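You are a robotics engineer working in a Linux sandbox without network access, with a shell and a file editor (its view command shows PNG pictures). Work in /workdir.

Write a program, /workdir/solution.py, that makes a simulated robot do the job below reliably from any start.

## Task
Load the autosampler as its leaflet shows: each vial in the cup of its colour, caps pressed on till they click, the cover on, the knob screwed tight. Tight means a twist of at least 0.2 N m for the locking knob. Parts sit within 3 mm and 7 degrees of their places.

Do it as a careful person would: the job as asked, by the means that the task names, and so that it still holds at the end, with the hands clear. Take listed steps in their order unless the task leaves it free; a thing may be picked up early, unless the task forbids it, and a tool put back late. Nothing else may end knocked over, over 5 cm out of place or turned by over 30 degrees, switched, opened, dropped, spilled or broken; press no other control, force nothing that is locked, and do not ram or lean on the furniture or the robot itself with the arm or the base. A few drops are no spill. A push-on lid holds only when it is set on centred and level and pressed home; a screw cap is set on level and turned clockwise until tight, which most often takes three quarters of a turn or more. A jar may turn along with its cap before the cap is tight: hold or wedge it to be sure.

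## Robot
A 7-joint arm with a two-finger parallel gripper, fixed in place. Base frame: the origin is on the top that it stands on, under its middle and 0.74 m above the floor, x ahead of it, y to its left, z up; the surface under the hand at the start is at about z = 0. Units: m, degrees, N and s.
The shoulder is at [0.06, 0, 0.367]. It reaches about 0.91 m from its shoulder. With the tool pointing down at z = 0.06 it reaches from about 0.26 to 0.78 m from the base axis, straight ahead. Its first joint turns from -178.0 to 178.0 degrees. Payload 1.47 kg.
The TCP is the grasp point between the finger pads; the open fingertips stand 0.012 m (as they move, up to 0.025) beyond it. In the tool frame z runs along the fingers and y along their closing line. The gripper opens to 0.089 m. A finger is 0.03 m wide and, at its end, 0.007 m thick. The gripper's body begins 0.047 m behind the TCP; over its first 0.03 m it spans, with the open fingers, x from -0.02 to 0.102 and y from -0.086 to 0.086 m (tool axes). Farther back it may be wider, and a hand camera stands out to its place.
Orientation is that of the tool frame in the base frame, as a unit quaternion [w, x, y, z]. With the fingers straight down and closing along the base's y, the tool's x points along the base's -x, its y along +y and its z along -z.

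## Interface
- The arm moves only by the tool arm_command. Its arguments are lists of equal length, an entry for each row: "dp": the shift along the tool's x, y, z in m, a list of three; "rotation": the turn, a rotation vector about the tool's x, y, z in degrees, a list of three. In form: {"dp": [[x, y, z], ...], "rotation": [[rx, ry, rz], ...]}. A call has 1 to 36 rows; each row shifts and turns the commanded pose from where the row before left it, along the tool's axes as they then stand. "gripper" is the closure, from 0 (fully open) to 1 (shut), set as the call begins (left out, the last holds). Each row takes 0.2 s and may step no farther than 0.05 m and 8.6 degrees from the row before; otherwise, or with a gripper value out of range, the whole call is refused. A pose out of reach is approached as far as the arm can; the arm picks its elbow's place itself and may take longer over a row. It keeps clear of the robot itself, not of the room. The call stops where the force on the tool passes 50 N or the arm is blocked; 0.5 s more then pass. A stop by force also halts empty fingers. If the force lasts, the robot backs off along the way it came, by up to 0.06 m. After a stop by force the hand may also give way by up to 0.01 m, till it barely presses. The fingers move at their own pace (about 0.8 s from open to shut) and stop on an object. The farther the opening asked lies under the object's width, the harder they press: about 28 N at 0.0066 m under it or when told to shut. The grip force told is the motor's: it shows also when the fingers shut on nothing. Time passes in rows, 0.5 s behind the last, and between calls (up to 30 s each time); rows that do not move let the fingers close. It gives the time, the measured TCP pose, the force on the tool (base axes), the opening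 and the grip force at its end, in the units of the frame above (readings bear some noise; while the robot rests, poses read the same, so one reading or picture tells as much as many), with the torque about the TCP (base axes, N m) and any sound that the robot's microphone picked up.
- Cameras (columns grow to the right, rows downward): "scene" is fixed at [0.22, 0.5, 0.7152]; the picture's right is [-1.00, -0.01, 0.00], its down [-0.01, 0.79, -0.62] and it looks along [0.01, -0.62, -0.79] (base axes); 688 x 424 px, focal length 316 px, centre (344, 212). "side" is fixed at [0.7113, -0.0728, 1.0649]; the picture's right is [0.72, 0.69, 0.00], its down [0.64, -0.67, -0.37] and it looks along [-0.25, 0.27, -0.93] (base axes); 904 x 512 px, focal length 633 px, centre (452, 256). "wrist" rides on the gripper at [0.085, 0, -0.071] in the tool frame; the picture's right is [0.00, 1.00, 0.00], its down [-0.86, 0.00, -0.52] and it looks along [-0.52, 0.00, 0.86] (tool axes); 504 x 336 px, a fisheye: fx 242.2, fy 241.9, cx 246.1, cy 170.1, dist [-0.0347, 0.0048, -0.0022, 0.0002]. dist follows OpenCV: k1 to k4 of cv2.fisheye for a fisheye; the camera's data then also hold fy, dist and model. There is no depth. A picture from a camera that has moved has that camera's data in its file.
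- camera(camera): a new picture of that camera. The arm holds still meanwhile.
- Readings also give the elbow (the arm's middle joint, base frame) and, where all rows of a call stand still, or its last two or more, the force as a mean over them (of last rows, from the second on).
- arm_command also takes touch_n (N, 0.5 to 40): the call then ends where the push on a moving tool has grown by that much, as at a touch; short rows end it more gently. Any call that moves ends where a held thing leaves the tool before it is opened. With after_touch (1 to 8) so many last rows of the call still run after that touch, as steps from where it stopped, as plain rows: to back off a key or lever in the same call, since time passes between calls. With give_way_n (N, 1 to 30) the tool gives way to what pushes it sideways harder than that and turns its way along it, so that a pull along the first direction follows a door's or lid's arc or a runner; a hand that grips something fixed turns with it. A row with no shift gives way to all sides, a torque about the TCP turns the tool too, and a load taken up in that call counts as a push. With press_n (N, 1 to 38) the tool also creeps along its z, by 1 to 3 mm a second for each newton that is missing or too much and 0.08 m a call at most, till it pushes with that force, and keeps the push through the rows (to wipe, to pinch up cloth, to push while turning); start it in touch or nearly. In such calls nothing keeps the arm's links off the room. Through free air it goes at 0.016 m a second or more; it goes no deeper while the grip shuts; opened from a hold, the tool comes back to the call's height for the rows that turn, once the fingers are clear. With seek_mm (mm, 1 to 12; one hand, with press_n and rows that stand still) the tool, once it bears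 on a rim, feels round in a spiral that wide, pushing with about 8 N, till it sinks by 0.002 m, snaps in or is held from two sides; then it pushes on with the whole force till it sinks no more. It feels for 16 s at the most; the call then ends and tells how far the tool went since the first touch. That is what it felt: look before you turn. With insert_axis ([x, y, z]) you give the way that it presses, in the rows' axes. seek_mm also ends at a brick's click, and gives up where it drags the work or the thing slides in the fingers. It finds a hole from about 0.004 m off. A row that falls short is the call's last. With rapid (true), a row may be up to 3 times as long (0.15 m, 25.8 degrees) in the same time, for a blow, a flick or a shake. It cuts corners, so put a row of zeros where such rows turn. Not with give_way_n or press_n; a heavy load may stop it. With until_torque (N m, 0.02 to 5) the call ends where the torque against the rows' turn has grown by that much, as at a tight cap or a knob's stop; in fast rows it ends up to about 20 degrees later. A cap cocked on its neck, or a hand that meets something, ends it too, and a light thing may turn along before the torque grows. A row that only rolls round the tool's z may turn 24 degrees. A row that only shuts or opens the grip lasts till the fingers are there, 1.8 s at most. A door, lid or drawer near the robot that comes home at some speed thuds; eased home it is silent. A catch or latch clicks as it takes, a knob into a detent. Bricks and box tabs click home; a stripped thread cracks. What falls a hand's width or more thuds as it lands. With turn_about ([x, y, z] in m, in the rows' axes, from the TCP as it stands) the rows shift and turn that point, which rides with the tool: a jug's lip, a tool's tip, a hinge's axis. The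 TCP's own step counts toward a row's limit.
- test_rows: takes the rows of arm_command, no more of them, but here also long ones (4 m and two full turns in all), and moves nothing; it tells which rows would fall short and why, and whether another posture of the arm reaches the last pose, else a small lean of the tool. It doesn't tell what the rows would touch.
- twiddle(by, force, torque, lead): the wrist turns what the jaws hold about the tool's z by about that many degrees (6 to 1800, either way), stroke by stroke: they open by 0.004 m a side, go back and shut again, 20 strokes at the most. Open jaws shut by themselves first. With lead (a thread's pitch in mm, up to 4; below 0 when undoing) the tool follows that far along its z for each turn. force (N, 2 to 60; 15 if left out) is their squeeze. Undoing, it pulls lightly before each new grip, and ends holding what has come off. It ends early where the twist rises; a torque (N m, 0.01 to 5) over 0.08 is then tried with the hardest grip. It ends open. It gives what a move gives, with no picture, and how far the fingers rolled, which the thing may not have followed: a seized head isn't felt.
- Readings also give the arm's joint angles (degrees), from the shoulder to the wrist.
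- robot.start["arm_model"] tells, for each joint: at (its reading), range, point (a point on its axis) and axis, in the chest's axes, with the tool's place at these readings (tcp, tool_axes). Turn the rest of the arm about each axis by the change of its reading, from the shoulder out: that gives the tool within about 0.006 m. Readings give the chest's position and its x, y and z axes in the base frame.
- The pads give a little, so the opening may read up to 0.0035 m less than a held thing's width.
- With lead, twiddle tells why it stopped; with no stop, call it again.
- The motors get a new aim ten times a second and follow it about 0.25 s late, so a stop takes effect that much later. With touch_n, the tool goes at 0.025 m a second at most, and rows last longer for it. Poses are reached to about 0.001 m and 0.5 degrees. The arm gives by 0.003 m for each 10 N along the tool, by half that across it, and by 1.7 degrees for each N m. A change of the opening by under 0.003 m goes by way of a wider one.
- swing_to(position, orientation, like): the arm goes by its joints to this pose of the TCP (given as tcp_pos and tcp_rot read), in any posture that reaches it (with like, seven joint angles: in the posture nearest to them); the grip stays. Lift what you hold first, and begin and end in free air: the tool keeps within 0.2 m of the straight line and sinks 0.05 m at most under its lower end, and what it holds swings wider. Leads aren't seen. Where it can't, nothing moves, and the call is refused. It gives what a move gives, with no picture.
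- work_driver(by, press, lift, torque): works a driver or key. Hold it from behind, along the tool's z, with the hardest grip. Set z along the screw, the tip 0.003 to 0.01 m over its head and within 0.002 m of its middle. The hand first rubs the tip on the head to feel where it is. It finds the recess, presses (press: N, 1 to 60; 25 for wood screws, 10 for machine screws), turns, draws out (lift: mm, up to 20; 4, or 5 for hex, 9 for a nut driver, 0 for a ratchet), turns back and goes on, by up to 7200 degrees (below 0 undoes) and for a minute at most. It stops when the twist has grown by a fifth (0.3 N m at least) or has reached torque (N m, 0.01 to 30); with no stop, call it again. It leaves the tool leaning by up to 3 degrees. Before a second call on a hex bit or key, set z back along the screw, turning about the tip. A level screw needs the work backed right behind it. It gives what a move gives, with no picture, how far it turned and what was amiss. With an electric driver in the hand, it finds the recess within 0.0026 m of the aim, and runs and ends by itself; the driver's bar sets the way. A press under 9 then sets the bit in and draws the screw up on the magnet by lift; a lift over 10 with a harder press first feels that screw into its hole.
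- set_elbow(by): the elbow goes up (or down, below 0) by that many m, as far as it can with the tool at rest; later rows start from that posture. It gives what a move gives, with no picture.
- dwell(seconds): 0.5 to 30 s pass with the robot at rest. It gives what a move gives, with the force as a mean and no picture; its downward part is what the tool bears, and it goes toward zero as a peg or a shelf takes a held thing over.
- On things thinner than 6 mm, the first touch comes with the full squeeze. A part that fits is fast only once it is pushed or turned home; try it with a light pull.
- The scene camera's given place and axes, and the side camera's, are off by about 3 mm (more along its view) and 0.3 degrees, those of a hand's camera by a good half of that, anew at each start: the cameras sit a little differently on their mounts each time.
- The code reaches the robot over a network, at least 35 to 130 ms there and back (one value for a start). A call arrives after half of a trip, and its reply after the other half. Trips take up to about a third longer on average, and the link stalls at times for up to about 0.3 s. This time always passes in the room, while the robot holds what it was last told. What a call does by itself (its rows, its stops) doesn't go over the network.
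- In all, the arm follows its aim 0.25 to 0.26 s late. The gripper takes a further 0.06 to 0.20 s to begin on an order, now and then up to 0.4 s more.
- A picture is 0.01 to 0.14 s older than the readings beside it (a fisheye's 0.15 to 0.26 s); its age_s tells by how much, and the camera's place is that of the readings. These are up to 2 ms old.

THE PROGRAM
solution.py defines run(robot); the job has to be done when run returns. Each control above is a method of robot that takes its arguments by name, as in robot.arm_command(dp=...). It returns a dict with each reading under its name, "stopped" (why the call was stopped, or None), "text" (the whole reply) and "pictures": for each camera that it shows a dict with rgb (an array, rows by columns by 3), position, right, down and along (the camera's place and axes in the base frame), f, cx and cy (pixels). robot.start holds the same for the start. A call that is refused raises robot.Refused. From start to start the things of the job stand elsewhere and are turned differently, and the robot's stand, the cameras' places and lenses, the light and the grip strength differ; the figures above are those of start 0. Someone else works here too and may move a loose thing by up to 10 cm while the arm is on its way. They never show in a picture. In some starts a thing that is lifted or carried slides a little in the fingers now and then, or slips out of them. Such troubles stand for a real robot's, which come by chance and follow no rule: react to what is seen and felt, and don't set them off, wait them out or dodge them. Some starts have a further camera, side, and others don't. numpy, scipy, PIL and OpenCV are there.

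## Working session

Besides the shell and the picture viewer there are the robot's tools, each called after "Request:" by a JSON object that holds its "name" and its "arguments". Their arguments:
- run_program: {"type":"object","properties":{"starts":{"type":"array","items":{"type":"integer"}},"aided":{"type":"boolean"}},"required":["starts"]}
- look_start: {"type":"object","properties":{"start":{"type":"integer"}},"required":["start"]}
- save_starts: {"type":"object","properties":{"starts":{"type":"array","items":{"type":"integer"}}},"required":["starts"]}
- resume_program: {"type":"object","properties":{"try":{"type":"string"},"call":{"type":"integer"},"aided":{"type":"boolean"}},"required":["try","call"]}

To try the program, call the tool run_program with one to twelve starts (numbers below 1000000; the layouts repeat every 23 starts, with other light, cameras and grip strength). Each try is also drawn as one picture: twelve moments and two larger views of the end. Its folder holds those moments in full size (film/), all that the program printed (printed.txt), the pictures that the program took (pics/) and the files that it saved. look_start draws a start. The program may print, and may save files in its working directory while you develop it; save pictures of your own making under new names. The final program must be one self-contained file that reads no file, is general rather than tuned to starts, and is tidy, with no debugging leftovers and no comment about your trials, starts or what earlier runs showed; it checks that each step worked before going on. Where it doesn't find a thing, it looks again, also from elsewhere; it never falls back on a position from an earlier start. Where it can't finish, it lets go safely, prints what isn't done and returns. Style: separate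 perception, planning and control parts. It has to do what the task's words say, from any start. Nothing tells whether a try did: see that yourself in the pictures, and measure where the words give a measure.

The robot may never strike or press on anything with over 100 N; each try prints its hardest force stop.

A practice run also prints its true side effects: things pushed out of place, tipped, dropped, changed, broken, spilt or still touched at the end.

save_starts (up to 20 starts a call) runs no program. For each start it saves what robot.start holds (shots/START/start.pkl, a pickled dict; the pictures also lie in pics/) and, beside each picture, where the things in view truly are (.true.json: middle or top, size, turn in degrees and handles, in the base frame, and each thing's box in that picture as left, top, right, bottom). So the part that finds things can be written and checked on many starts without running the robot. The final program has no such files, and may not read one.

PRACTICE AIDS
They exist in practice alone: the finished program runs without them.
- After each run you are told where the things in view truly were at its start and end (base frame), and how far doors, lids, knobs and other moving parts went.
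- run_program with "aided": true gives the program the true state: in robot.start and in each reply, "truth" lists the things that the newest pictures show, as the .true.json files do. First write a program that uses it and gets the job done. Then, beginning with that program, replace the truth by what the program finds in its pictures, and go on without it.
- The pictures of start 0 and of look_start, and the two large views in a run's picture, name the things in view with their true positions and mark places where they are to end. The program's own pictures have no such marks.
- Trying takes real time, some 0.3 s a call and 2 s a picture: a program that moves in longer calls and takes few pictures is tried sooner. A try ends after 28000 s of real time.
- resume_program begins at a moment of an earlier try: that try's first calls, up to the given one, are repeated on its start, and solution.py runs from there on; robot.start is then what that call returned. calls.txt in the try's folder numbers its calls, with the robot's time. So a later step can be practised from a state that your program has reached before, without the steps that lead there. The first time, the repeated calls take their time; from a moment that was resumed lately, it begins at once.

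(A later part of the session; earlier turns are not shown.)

View /workdir/runs/047_start411/film.png

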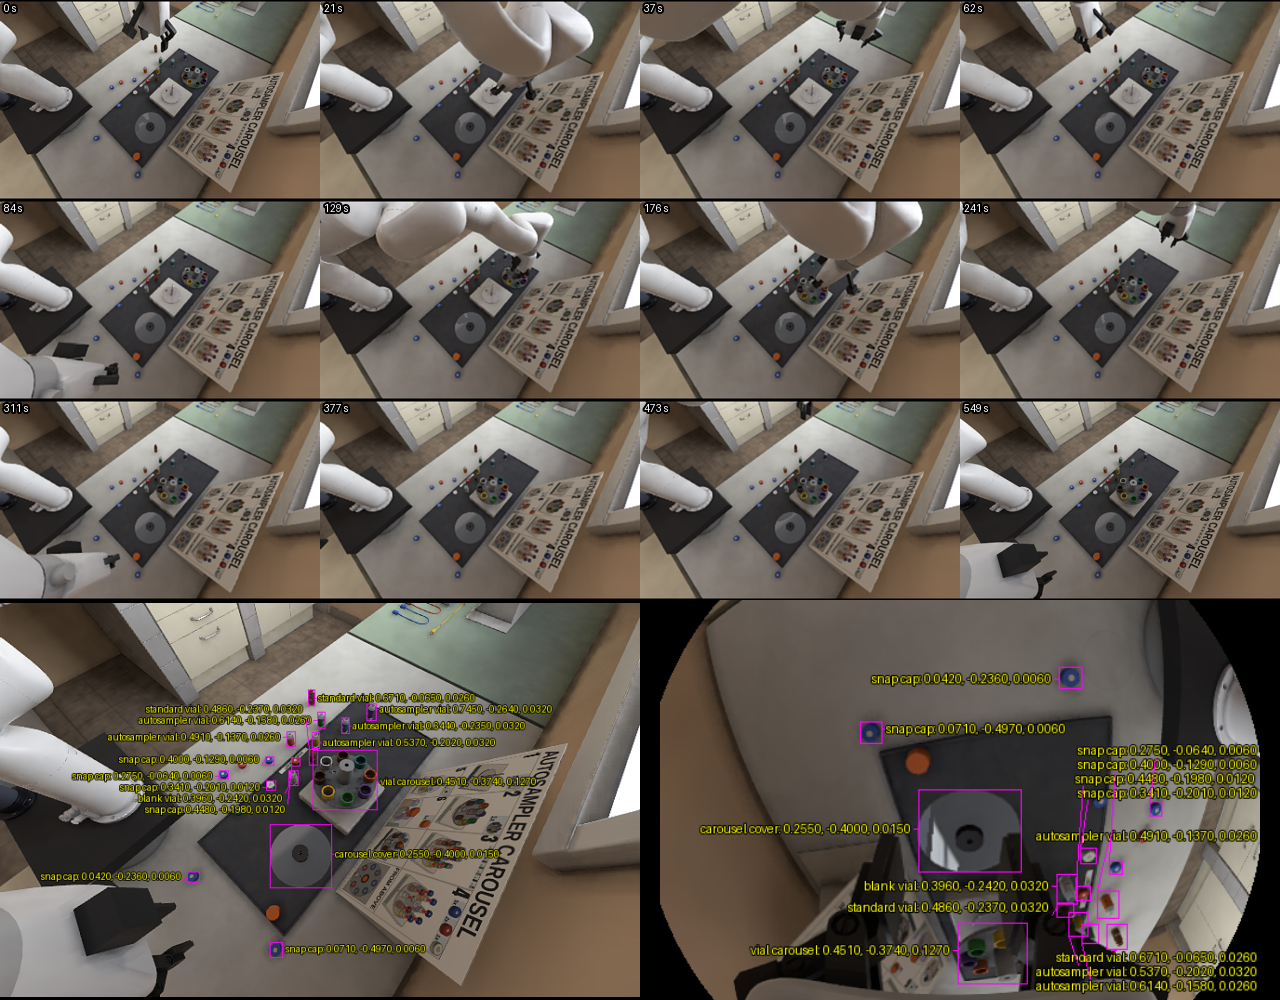

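```bash
cd /workdir && wc -l dev/p*.py && cat dev/p6*.py
```

```text
  112 dev/p0_head.py
  132 dev/p1_dims.py
  356 dev/p2_view.py
  374 dev/p3_parts.py
  409 dev/p4_plan.py
  141 dev/p5_ctrl.py
  473 dev/p6_job.py
 1997 total
# =============================================================================
# The job
# =============================================================================

# Looks at the spindle as (distance, roll, tilt), and spots to look at in the station's frame.
SPINDLE_LOOKS = ((0.30, 0, 0), (0.21, -130, 10), (0.21, -45, -15), (0.21, 45, 15), (0.21, 130, -10))
BENCH_SPOTS = ((-0.3, 0.0), (-0.27, -0.25), (0.0, -0.25), (0.27, -0.25), (0.36, 0.02))
OUTER_SPOTS = ((-0.45, 0.15), (-0.45, -0.2), (-0.25, -0.4), (0.0, 0.08), (0.25, -0.4), (0.45, -0.2), (0.45, 0.15))
# Searches for a lost part: looks as (roll, tilt) round its place, then (spots, roll, least match) over the bench.
NEAR_LOOKS = ((-60.0, -10.0), (0.0, -20.0), (60.0, -10.0))
BENCH_SEARCHES = ((BENCH_SPOTS, 30.0, GOOD_MATCH), (OUTER_SPOTS, 70.0, CLOSE_MATCH), (BENCH_SPOTS, 110.0, FAINT_MATCH))
ATTEMPTS = 10
TIGHT_ENOUGH, FIRMLY_TIGHT = 0.25, 0.33  # N m on the knob: the least that passes, and the aim; 0.2 is asked for
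SAG = 0.025  # room left under the heavy carousel, in case it slides down in the fingers
# How far above home the hand may stop with a part that has entered: under a light push, and under a firm one.
# A part may have slid a little in the fingers, and the knob stands on its thread.
SLACK = {"carousel": (0.0028, 0.006), "vial": (0.0028, 0.006), "cap": (0.0028, 0.0028),
         "cover": (0.0028, 0.006), "knob": (0.009, 0.009)}


@dataclass(frozen=True)
class Slot:
    """A place in the finished autosampler."""
    kind: str
    colour: str = ""
    cup: int = -1

    def __str__(self):
        return f"{self.colour} {self.kind}".strip() + (f" at cup {self.cup + 1}" if self.cup >= 0 else "")

    @property
    def label(self):
        return self.kind, self.colour


CAROUSEL_SLOT = Slot("carousel")
SLOTS = ([CAROUSEL_SLOT] + [Slot("vial", colour, k) for k, colour in enumerate(CUP_COLOURS)]
         + [Slot("cap", colour, k) for k, colour in enumerate(CAP_COLOURS)] + [Slot("cover"), Slot("knob", "orange")])


class Job:
    """Knows where things are, and takes the steps of the leaflet one by one."""

    def __init__(self, robot):
        self.arm = Arm(robot)
        self.first_views = [View(picture, self.arm.gap if name == "wrist" else None)
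                            for name, picture in robot.start["pictures"].items()]
        self.station = None
        self.loose, self.fitted, self.doubted = [], {}, []
        self.grip, self.slides = None, Counter()
        self.lost_near = None

    # ---- What is where

    def parts(self, without=None):
        return [part for part in self.loose + list(self.fitted.values()) if part is not without]

    def missing(self, known):
        return list((Counter(KIT) - Counter(part.label for part in known)).elements())

    def surroundings(self):
        return Surroundings(self.station, solids_of(self.parts()))

    def occluders(self, part):
        return fixtures(self.station) + solids_of(self.parts(part), part.middle)

    def seat(self, slot):
        if slot.cup < 0:
            return raised(self.station, HOME[slot.kind])
        return self.fitted[CAROUSEL_SLOT].pose @ frame(CUP_PLACES[slot.cup] + (HOME[slot.kind] - PLATTER_TOP) * UP)

    def lose(self, part, why):
        """Forget where a part is, so that it is looked for anew."""
        self.loose = [other for other in self.loose if other is not part]
        self.doubted.append(part)
        self.grip, self.lost_near = None, on_floor(self.station, part.middle)
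        raise Trouble(why)

    # ---- Getting about and looking

    def route(self, goal):
        body = hand_points(round(self.arm.gap, 3))[::3]
        if self.grip:
            points = shape_points(self.grip.part.shape)
            sags = (0.0, SAG) if self.grip.part.kind == "carousel" else (0.0,)
            body = np.concatenate([body] + [apply(self.grip.held, points - sag * UP) for sag in sags])
        return plan_route(self.arm.kinematics, self.surroundings(), self.arm.aim, goal, body)

    def go(self, goal):
        arm = self.arm
        for fresh_start in (False, True):
            if fresh_start:
                arm.swing(waiting_pose(self.station[:3, 3], 0.33))
            arm.raise_elbow()
            arm.follow(self.route(goal) or [])
            self.check_grip()
            if arm.is_at(goal, 0.008):
                return
        raise Trouble("the arm does not get there")

    def look_at(self, looks):
        """Wrist pictures for some (target, distance, roll, tilt), as far as the arm gets there."""
        views = []
        for look in looks:
            pose = plan_look(self.arm.kinematics, self.surroundings(), *look)
            if pose is not None:
                with contextlib.suppress(Trouble):
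                    self.go(pose)
                    views.append(self.arm.look())
        return views

    def bench_looks(self, spots, roll):
        return [(apply(self.station, (x, y, 0.01)), 0.32, (-1) ** (k + turned) * roll)
                for k, (x, y) in enumerate(spots) for turned in (0, 1)]

    def find_station(self):
        """Find the station, and with it how the camera sits on its mount. Gives the views taken."""
        arm, earlier = self.arm, self.first_views
        for _ in range(3):
            self.station = rough_station(earlier)
            spindle = apply(self.station, 0.06 * UP)
            arm.swing(waiting_pose(spindle, 0.33))
            earlier = earlier + [arm.look()]
            views = self.look_at((spindle, *look) for look in SPINDLE_LOOKS)
            station, score = locate_station(self.station, views) if views else (None, 0.0)
            note("station", round(score, 2))
            if score > CLOSE_MATCH:
                self.station, arm.mount_error = station, inverse(views[0].given) @ views[0].pose
                return views
            earlier += views
        raise Trouble("the drive is nowhere to be seen")

    def survey(self):
        views = self.find_station() + self.look_at(self.bench_looks(BENCH_SPOTS, 60.0))
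        self.loose = Search(views, self.station, [], self.station[:3, 3], 0.8).find(KIT, FAIR_MATCH, GOOD_MATCH)
        self.station = calibrate(self.station, self.loose, views)
        self.arm.mount_error = inverse(views[0].given) @ views[0].pose
        note("survey", [(str(p), round(p.score, 2)) for p in self.loose if p.score < 0.6 or p.lean], self.missing(self.loose))

    def search(self, views, known, middle, reach, least):
        return Search(views, self.station, known, middle, reach, self.doubted).find(self.missing(known), least)

    def search_near(self, slot):
        """Look round the place where a part was lost. Over the drive, it may have dropped into its slot."""
        near, self.lost_near = self.lost_near, None
        views = self.look_at((near, 0.26, roll, tilt) for roll, tilt in NEAR_LOOKS)
        found = self.search(views, self.parts(), near, 0.24, GOOD_MATCH)
        self.loose += found
        note("near", [(str(p), round(p.score, 2), p.lean, p.middle) for p in found])
        part = Part(slot.kind, self.seat(slot), colour=slot.colour)
        if not found and level_distance(near, part.middle) < 0.05 and self.sits_in(slot, part, GOOD_MATCH):
            self.loose.append(part)
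        return views

    def search_bench(self, label, views):
        """Look for a part over the whole bench, and then again from other sides."""
        fitted = list(self.fitted.values())
        for spots, roll, least in BENCH_SEARCHES:
            views = views + self.look_at(self.bench_looks(spots, roll))
            found = self.search(views, fitted, self.station[:3, 3], 0.8, least)
            unseen = self.missing(fitted + found)
            self.loose = found + [part for part in self.loose if part.label in unseen and part.apart_from(found)]
            note("all over", [(str(p), round(p.score, 2), p.lean) for p in found if p.label == label], unseen)
            if any(part.label == label for part in self.loose):
                return
        raise Hopeless("it is nowhere to be seen")

    def find(self, slot):
        """The loose part for a slot that is nearest to the drive; one that has led to trouble comes last."""
        def rank(part):
            return not part.apart_from(self.doubted), level_distance(part.middle, self.station[:3, 3])

        views = [] if self.lost_near is None else self.search_near(slot)
        if not any(part.label == slot.label for part in self.loose):
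            self.search_bench(slot.label, views)
        return min((part for part in self.loose if part.label == slot.label), key=rank)

    # ---- Picking up and setting down

    def check_grip(self):
        if self.grip and self.arm.gap < 0.005:
            self.grip.part.pose = self.arm.pose @ self.grip.held
            self.lose(self.grip.part, "it slipped out of the fingers")

    def hover_over(self, part, seat):
        """Stand open over a part that is seen from there. Gives a grasp and its lean, as plan_grasp does."""
        for tolerance in (0.003, 0.003, 0.007, 0.007):
            plan = plan_grasp(self.arm.kinematics, self.surroundings(), part, seat)
            if plan is None:
                self.make_room(part)
                continue
            tool, lean = plan
            self.arm.set_gap(best_gap(self.surroundings(), tool, part)[0])
            self.go(backed_off(tool, HOVER))
            before, view, others = part.pose, self.arm.look(), self.occluders(part)
            seen = confirm(part, view, others)
            if seen is None and not part.apart_from(self.doubted):
                seen = by_colour_alone(part, view, others)
            if seen is None:
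                break
            note("hover", part, before, seen.pose, seen.score)
            part.pose, part.score = seen.pose, seen.score
            if np.linalg.norm(part.pose[:3, 3] - before[:3, 3]) < tolerance:
                return part.pose @ inverse(before) @ tool, lean
        self.lose(part, "it is not where it was")

    def make_room(self, part):
        """Move away a small part that is in the way of a grasp."""
        for other in sorted(self.loose, key=lambda other: other.distance_to(part.middle)):
            close = other is not part and other.distance_to(part.middle) < part.shape.radius + 0.06
            if close and other.colour and plan_grasp(self.arm.kinematics, self.surroundings(), other, None):
                tool, lean = self.hover_over(other, None)
                self.pick(other, tool)
                self.set_down(lean)
                return
        self.lose(part, "the fingers cannot get at it")

    def reach_down(self, tool):
        """Go gently from over a grasp into it. Tells whether the way was free."""
        arm = self.arm
        arm.move(backed_off(tool, HOVER - 0.025))
        arm.lower(tool, 4.0)
        if not arm.is_at(tool, 0.004):
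            return False
        if not arm.is_at(tool, 0.001):
            arm.lower(tool, 4.0)
        return True

    def pick(self, part, tool):
        """Close on a part. Tells whether it lies squarely between the pads."""
        arm, opening, width = self.arm, self.arm.gap, grip_width(part, tool)
        if self.reach_down(tool):
            arm.set_gap(0.0)
        if not 0.009 < arm.gap < width + 0.004:
            arm.set_gap(opening)
            arm.move(backed_off(tool, HOVER))
            self.lose(part, "the fingers did not close on it")
        view = arm.look()
        held, score = check_held(part, view, self.occluders(part))
        note("picked", part, part.pose, view.tool @ held, score)
        self.loose.remove(part)
        self.grip = Grip(part, held, max(width, arm.gap))
        return part.score > FAIR_MATCH and score > CLOSE_MATCH and -0.003 < arm.gap - width < 0.0009

    def let_go(self):
        """Open, and rise clear of the part. Gives the part, with the pose it was left in."""
        arm, grip, self.grip = self.arm, self.grip, None
        grip.part.pose = arm.pose @ grip.held
        arm.set_gap(grip.width + RELEASE)
        arm.move(raised(arm.aim, 0.045))
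        return grip.part

    def set_down(self, lean=None):
        """Put the carried part on a free spot: standing, on its side or upside down; unless told, as it was."""
        arm, part = self.arm, self.grip.part
        lean = part.lean if lean is None else lean
        for spot in free_spots(self.station, self.parts(), part, 0.65 if lean else 0.47):
            tool = plan_set_down(arm.kinematics, self.surroundings(), self.grip, spot, lean)
            if tool is not None and self.route(raised(tool, 0.025)):
                break
        else:
            raise Hopeless("there is no room to set it down")
        self.go(raised(tool, 0.025))
        arm.lower(raised(tool, -0.003), 2.0, 0.002)
        self.check_grip()
        self.loose.append(self.let_go())
        yaw = bearing(part.pose[:3, 2 if lean == 90.0 else 0])
        part.pose = resting(part.shape, on_floor(self.station, part.middle), lean, yaw)

    def fetch(self, slot):
        """Get a part for a slot into the hand, first standing it up or moving it where that is needed."""
        if self.grip:
            self.set_down()
        part = self.find(slot)
        for _ in range(ATTEMPTS):
            tool, lean = self.hover_over(part, self.seat(slot))
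            if self.pick(part, tool) and lean is None:
                return
            self.set_down(lean)
            if part.kind == "cover":  # the flats of its hub do not show, so the next grip takes another angle
                part.pose = part.pose @ frame(rotation=turn(z=15.0))
        raise Trouble("it cannot be brought into a good grip")

    # ---- Fitting

    def follow_carousel(self, view, part):
        """The carousel has a little play on its pin; see how it is turned by now."""
        carousel = self.fitted[CAROUSEL_SLOT]
        others = solids_of(self.parts(carousel) + [part]) + fixtures(self.station)
        carousel.pose = refine(CAROUSEL, carousel.pose, [view], play(0.0002, 0.0002, yaw=0.7), others)

    def measure_carousel(self):
        """See from two sides how the carousel and its load stand. Gives the angle from there to its seat."""
        carousel = self.fitted[CAROUSEL_SLOT]
        views = self.look_at((carousel.middle, *look) for look in SPINDLE_LOOKS[2:4])
        carousel.pose = refine(CAROUSEL, carousel.pose, views, play(0.0005, 0.0005, yaw=2.0), self.occluders(carousel))
        note("carousel", carousel, self.seat(CAROUSEL_SLOT), carousel.pose, match(CAROUSEL, carousel.pose, views, others=self.occluders(carousel))[0])
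        for slot, part in self.fitted.items():
            if slot.cup >= 0:
                part.pose = self.seat(slot)
        return rotation_between(carousel.pose, self.seat(CAROUSEL_SLOT))[2]

    def centre_carousel(self):
        """Loading turns the carousel within its play on the pin; turn it back by its hub."""
        arm, carousel = self.arm, self.fitted[CAROUSEL_SLOT]
        for _ in range(2):
            angle = self.measure_carousel()
            plan = abs(angle) > 1.0 and plan_grasp(arm.kinematics, self.surroundings(), carousel, carousel.pose)
            if not plan:
                return
            tool, opening = plan[0], best_gap(self.surroundings(), plan[0], carousel)[0]
            arm.set_gap(opening)
            self.go(backed_off(tool, HOVER))
            if self.reach_down(tool):
                arm.set_gap(0.0)
                arm.move(carousel.pose @ frame(rotation=turn(z=angle)) @ inverse(carousel.pose) @ arm.aim)
                arm.set_gap(opening)
            arm.move(backed_off(arm.aim, HOVER))

    def follow_slide(self, view):
        """See whether the carried part has slid in the fingers. A small or slanted one needs a new grip then.

        If it looks so grip after grip, the picture misleads, and the part is fitted by feel.
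        """
        grip, part = self.grip, self.grip.part
        held = measure_held(part, grip.held, view, self.occluders(part)) if self.slides[part] < 3 else grip.held
        if (abs(self.arm.gap - grip.width) > 0.003 or angle_between(held[:3, 2], grip.held[:3, 2]) > 7.0
                or part.colour and seen_shift(part, grip.held, held) > 0.0025):
            self.slides[part] += 1
            raise Trouble("it has slid in the fingers")
        if not part.colour:
            grip.held = held

    def line_up(self, slot):
        """Bring the carried part just over its seat. Gives the tool's pose for when the part is home."""
        arm, grip = self.arm, self.grip
        rise = ENTRY[slot.kind] - HOME[slot.kind] + 0.008
        tools = [self.seat(slot) @ frame(rotation=turn(z=yaw)) @ inverse(grip.held)
                 for yaw in (EVERY_YAW if slot.colour else [0.0])]
        tool = plan_release(arm.kinematics, self.surroundings(), grip.width, [[t, raised(t, rise)] for t in tools])
        if tool is None:
            raise Trouble("the arm cannot bring it to its seat")
        spin = inverse(self.seat(slot)) @ tool @ grip.held
        self.go(raised(tool, rise))
        view = arm.look()
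        self.check_grip()
        grip.part.pose = view.tool @ grip.held
        self.follow_slide(view)
        if slot.cup >= 0:
            self.follow_carousel(view, grip.part)
        tool = self.seat(slot) @ spin @ inverse(grip.held)
        arm.move(raised(tool, rise - 0.004))
        return tool

    def slide_home(self, slot, tool):
        """Lower the carried part, feeling for the hole if it lands on the rim. Tells whether it got in."""
        def entered(slack):
            return arm.heard("snap") or arm.pose[2, 3] < tool[2, 3] + slack

        arm, (light, firm) = self.arm, SLACK[slot.kind]
        row = 0.001 if slot.kind == "cap" else 0.0025
        arm.lower(raised(tool, -0.003), 3.0, row)
        if not entered(light):
            arm.lower(at_height(between(arm.aim, tool, 0.5), tool[2, 3] - 0.003), 6.0, row)
        if not entered(firm):
            arm.press(8.0, rows=3, seek_mm=4.0, insert_axis=(arm.aim[:3, :3].T @ -UP).tolist())
        self.check_grip()
        return entered(firm)

    def click_on(self, tool):
        """Press an entered cap straight down. Tells whether it was heard to snap on."""
        arm = self.arm
        for force in (8.0, 16.0):
            if not arm.heard("snap"):
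                arm.lower(at_height(arm.aim, tool[2, 3] - 0.007), force, 0.001)
        self.check_grip()
        return arm.heard("snap")

    def insert(self, slot):
        arm, tool = self.arm, self.line_up(slot)
        arm.sounds.clear()
        if self.slide_home(slot, tool) and (slot.kind != "cap" or self.click_on(tool)):
            return
        arm.move(raised(tool, ENTRY[slot.kind] - HOME[slot.kind] + 0.004))
        if not arm.heard("snap"):
            raise Trouble("it does not go on")
        # The cap snapped on as the push eased, and has brought its vial up a little.
        arm.lower(raised(tool, -0.003), 3.0, 0.001)

    def tighten(self):
        """Run the knob down its thread, turn it tight, and leave it.

        The twist that ends a run is a passing peak, so tightness is judged by what the knob bears at rest.
        """
        arm, knob, self.grip = self.arm, self.grip.part, None
        lowest = HOME["knob"] + GRIP_HEIGHT["knob"] + fingertip(GRIP_WIDTH["knob"]) + 0.003
        borne = 0.0
        for _ in range(7):
            arm.move(at_height(arm.aim, max(arm.aim[2, 3], lowest)))
            if "torque asked for" in (arm.twiddle(by=1800, torque=TIGHT_ENOUGH, lead=1000 * KNOB_PITCH) or ""):
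                borne = arm.wind(FIRMLY_TIGHT)
                note("borne", borne)
            if borne >= TIGHT_ENOUGH:
                break
        arm.move(raised(arm.aim, 0.05))
        if borne < TIGHT_ENOUGH:
            self.lose(knob, "it does not get tight")
        return knob

    def sits_in(self, slot, part, least=FAIR_MATCH):
        """Whether the part shows in its seat: from where the hand is, or else from two other sides."""
        part.pose = self.seat(slot)
        for looks in (None, [(part.middle, *look) for look in SPINDLE_LOOKS[2:4]]):
            views = self.look_at(looks) if looks else [self.arm.look()]
            if slot.cup >= 0 and views:
                self.follow_carousel(views[0], part)
                part.pose = self.seat(slot)
            seen = refit(part, part.pose, views, self.occluders(part), 0.002) if views else part
            note("seated", part, part.pose, seen.pose, seen.score)
            if views and seen.score > least and level_distance(seen.middle, part.middle) < 0.004:
                return True
        return False

    def fill(self, slot):
        """Fetch a part for a slot, fit it, and see that it is there."""
        self.fetch(slot)
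        self.insert(slot)
        part = self.tighten() if slot.kind == "knob" else self.let_go()
        if not self.sits_in(slot, part):
            self.lose(part, "it did not stay in its place")
        self.fitted[slot] = part
        if slot == CAROUSEL_SLOT:
            self.measure_carousel()

    # ---- The whole

    def work(self):
        self.survey()
        for slot in SLOTS:
            if slot.kind == "cover":
                with contextlib.suppress(Trouble):
                    self.centre_carousel()
            for _ in range(ATTEMPTS):
                try:
                    note("SLOT", str(slot))
                    self.fill(slot)
                    break
                except Trouble as trouble:
                    print(f"{slot}: {trouble}")
                    note("TROUBLE", trouble)
            else:
                raise Hopeless("it keeps going wrong")

    def withdraw(self):
        """End with an empty hand, well clear of everything."""
        with contextlib.suppress(Trouble, Hopeless):
            if self.grip:
                self.set_down()
        with contextlib.suppress(Trouble):
            if self.grip:
                self.arm.lower(at_height(self.arm.aim, 0.0), 2.0)
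                self.let_go()
            self.arm.move(raised(self.arm.aim, 0.04))


def run(robot):
    job = Job(robot)
    try:
        job.work()
        print("The autosampler is loaded.")
    except Exception as reason:  # whatever it is, the hand still has to be emptied
        print(f"Stopped: {reason}. Not done:", ", ".join(str(slot) for slot in SLOTS if slot not in job.fitted))
    job.withdraw()
```

```bash
cd /workdir && cat dev/p5*.py; cat runs/047_start411/calls.txt | sed -n 30,70p; cat runs/047_start411/printed.txt
```

```text
# =============================================================================
# Control
# =============================================================================

class Trouble(Exception):
    """A step did not go as planned; the job looks again and decides what to do."""


class Hopeless(Exception):
    """Trying again will not help."""


class Arm:
    """Moves the tool to poses in the base frame and takes pictures.

    Rows count from the commanded pose. The measured one scatters round a point
    near it, the aim, which is tracked with a small Kalman filter.
    """

    def __init__(self, robot):
        self.robot = robot
        self.kinematics = Kinematics(robot.start)
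        self.mount_error = np.eye(4)
        self.reading_error = np.zeros(3)
        self.reading = robot.start
        self.aim, self.doubt = self.pose, 1.0
        self.sounds = []

    @property
    def pose(self):
        w, x, y, z = self.reading["tcp_rot"]
        return frame(np.array(self.reading["tcp_pos"]) + self.reading_error,
                     Rotation.from_quat([x, y, z, w]).as_matrix())

    @property
    def gap(self):
        return self.reading["finger_gap"]

    def call(self, name, **arguments):
        try:
            reply = getattr(self.robot, name)(**arguments)
        except self.robot.Refused as refusal:
            raise Trouble(f"the robot refused: {refusal}") from None
        if reply.get("heard"):
            self.sounds.append(str(reply["heard"]))
        if "finger_gap" in reply:
            self.reading = reply
        return reply

    def heard(self, sound):
        return any(sound in heard for heard in self.sounds)

    def look(self):
        view = View(self.call("camera", camera="wrist")["pictures"]["wrist"], self.gap, self.mount_error)
        self.reading_error = view.tool[:3, 3] - self.reading["tcp_pos"]
        return view

    def follow(self, path, rest=2, **options):
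        """Run rows through the poses of a path, then rest. Tells why it was stopped, if it was."""
        poses = [self.aim] + path
        rows = [np.r_[(inverse(a) @ b)[:3, 3], rotation_between(a, b)] for a, b in zip(poses, path)]
        rows = np.array(rows + [np.zeros(6)] * rest)
        for first in range(0, len(rows), 36):
            part = rows[first:first + 36]
            self.call("arm_command", dp=part[:, :3].tolist(), rotation=part[:, 3:].tolist(), **options)
            if self.reading["stopped"]:
                break
        stopped, self.aim = self.reading["stopped"], poses[-1]
        if stopped and "row's line" in self.reading["text"]:
            way = unit(poses[-1][:3, 3] - poses[len(path) // 2][:3, 3])
            self.aim = shifted(self.aim, way * (way @ (self.pose - self.aim)[:3, 3]))
            self.correct_aim(0.03)
        elif stopped or "press_n" in options or not self.is_at(self.aim, 0.005):
            self.aim, self.doubt = self.pose, 2.0
        elif path:
            self.correct_aim(np.abs(rows[:, :3]).sum())
        return stopped

    def correct_aim(self, travel):
        """Draw the aim toward the measured pose: the farther the tool has come, the more."""
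        doubt = min(self.doubt + travel / 0.03, 4.0)
        self.doubt = doubt / (1.0 + doubt)
        self.aim = between(self.aim, self.pose, self.doubt)

    def is_at(self, goal, tolerance):
        return (np.linalg.norm(self.pose[:3, 3] - goal[:3, 3]) < tolerance
                and np.linalg.norm(rotation_between(self.pose, goal)) < 500 * tolerance)

    def move(self, goal):
        return self.follow(paced([self.aim, goal]))

    def lower(self, goal, force, row=0.005):
        """Move gently to a goal, or until a touch. Short rows keep the force from overshooting."""
        self.follow(paced([self.aim, goal], 0.003, 0.002, row), touch_n=force)

    def press(self, force, rows=4, **options):
        return self.follow([], rest=rows, press_n=force, **options)

    def set_gap(self, gap):
        self.follow([], rest=1, gripper=float(np.clip(1.0 - gap / FULL_GAP, 0.0, 1.0)))

    def swing(self, goal):
        """Go up, and by the joints to a high goal in the posture with the elbow up."""
        for _ in range(3):
            if "blocked" not in (self.move(at_height(self.aim, max(self.aim[2, 3], 0.3))) or ""):
                break
        x, y, z, w = Rotation.from_matrix(goal[:3, :3]).as_quat().tolist()
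        self.call("swing_to", position=(goal[:3, 3] - self.reading_error).tolist(), orientation=[w, x, y, z],
                  like=self.kinematics.solve([goal])[0][0].tolist())
        self.aim = goal if self.is_at(goal, 0.003) else self.pose

    def raise_elbow(self):
        """Rolling the tool draws the elbow sideways; bring it back up where the plans expect it."""
        if 40.0 < abs(self.reading["joint angles"][2]) < 140.0:
            self.call("set_elbow", by=0.2)

    def twiddle(self, **options):
        self.call("twiddle", **options)
        self.aim = self.pose
        return self.reading["stopped"]

    def wind(self, torque, step=2.0, stroke=40.0, strokes=3):
        """Turn what stands between the open fingers clockwise, step by step, until it bears a torque at rest.

        Ends open, and gives the most that it bore over two steps running.
        """
        opening, borne = self.gap, 0.0
        for _ in range(strokes):
            self.move(self.aim @ frame(rotation=turn(z=-stroke)))
            self.set_gap(0.0)
            readings = [0.0]
            while borne < torque and len(readings) * step <= stroke:
                self.follow([self.aim @ frame(rotation=turn(z=step))], rest=1)
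                readings.append(self.reading["wrist_torque"][2])
                borne = max(borne, np.mean(readings[-2:]))
            self.set_gap(opening)
            if borne >= torque:
                break
        return borne


30 76.9 s arm_command
31 77.0 s camera
32 78.0 s set_elbow
33 83.9 s arm_command
34 84.1 s camera
35 115.5 s arm_command
36 116.5 s set_elbow
37 122.6 s arm_command
38 122.7 s camera
39 124.8 s arm_command
40 128.1 s arm_command
41 129.3 s arm_command
42 130.7 s arm_command
43 130.9 s camera
44 137.6 s arm_command
45 137.7 s camera
46 139.7 s arm_command
47 145.1 s arm_command
48 146.2 s arm_command
49 166.3 s arm_command
50 168.3 s arm_command
51 170.8 s arm_command
52 170.9 s camera
53 176.3 s arm_command
54 176.5 s camera
55 181.6 s arm_command
56 181.8 s camera
57 187.4 s arm_command
58 187.5 s camera
59 191.7 s arm_command
60 191.8 s camera
61 195.9 s arm_command
62 196.1 s camera
63 226.2 s camera
64 231.8 s arm_command
65 232.0 s camera
66 237.1 s arm_command
67 237.3 s camera
68 241.3 s arm_command
69 241.4 s camera
70 245.6 s arm_command
carousel: it did not stay in its place
Stopped: it is nowhere to be seen. Not done: carousel, white vial at cup 1, brown vial at cup 2, yellow vial at cup 3, green vial at cup 4, purple vial at cup 5, orange vial at cup 6, teal vial at cup 7, brown vial at cup 8, white cap at cup 1, red cap at cup 2, blue cap at cup 3, blue cap at cup 4, blue cap at cup 5, blue cap at cup 6, blue cap at cup 7, red cap at cup 8, cover, orange knob
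```

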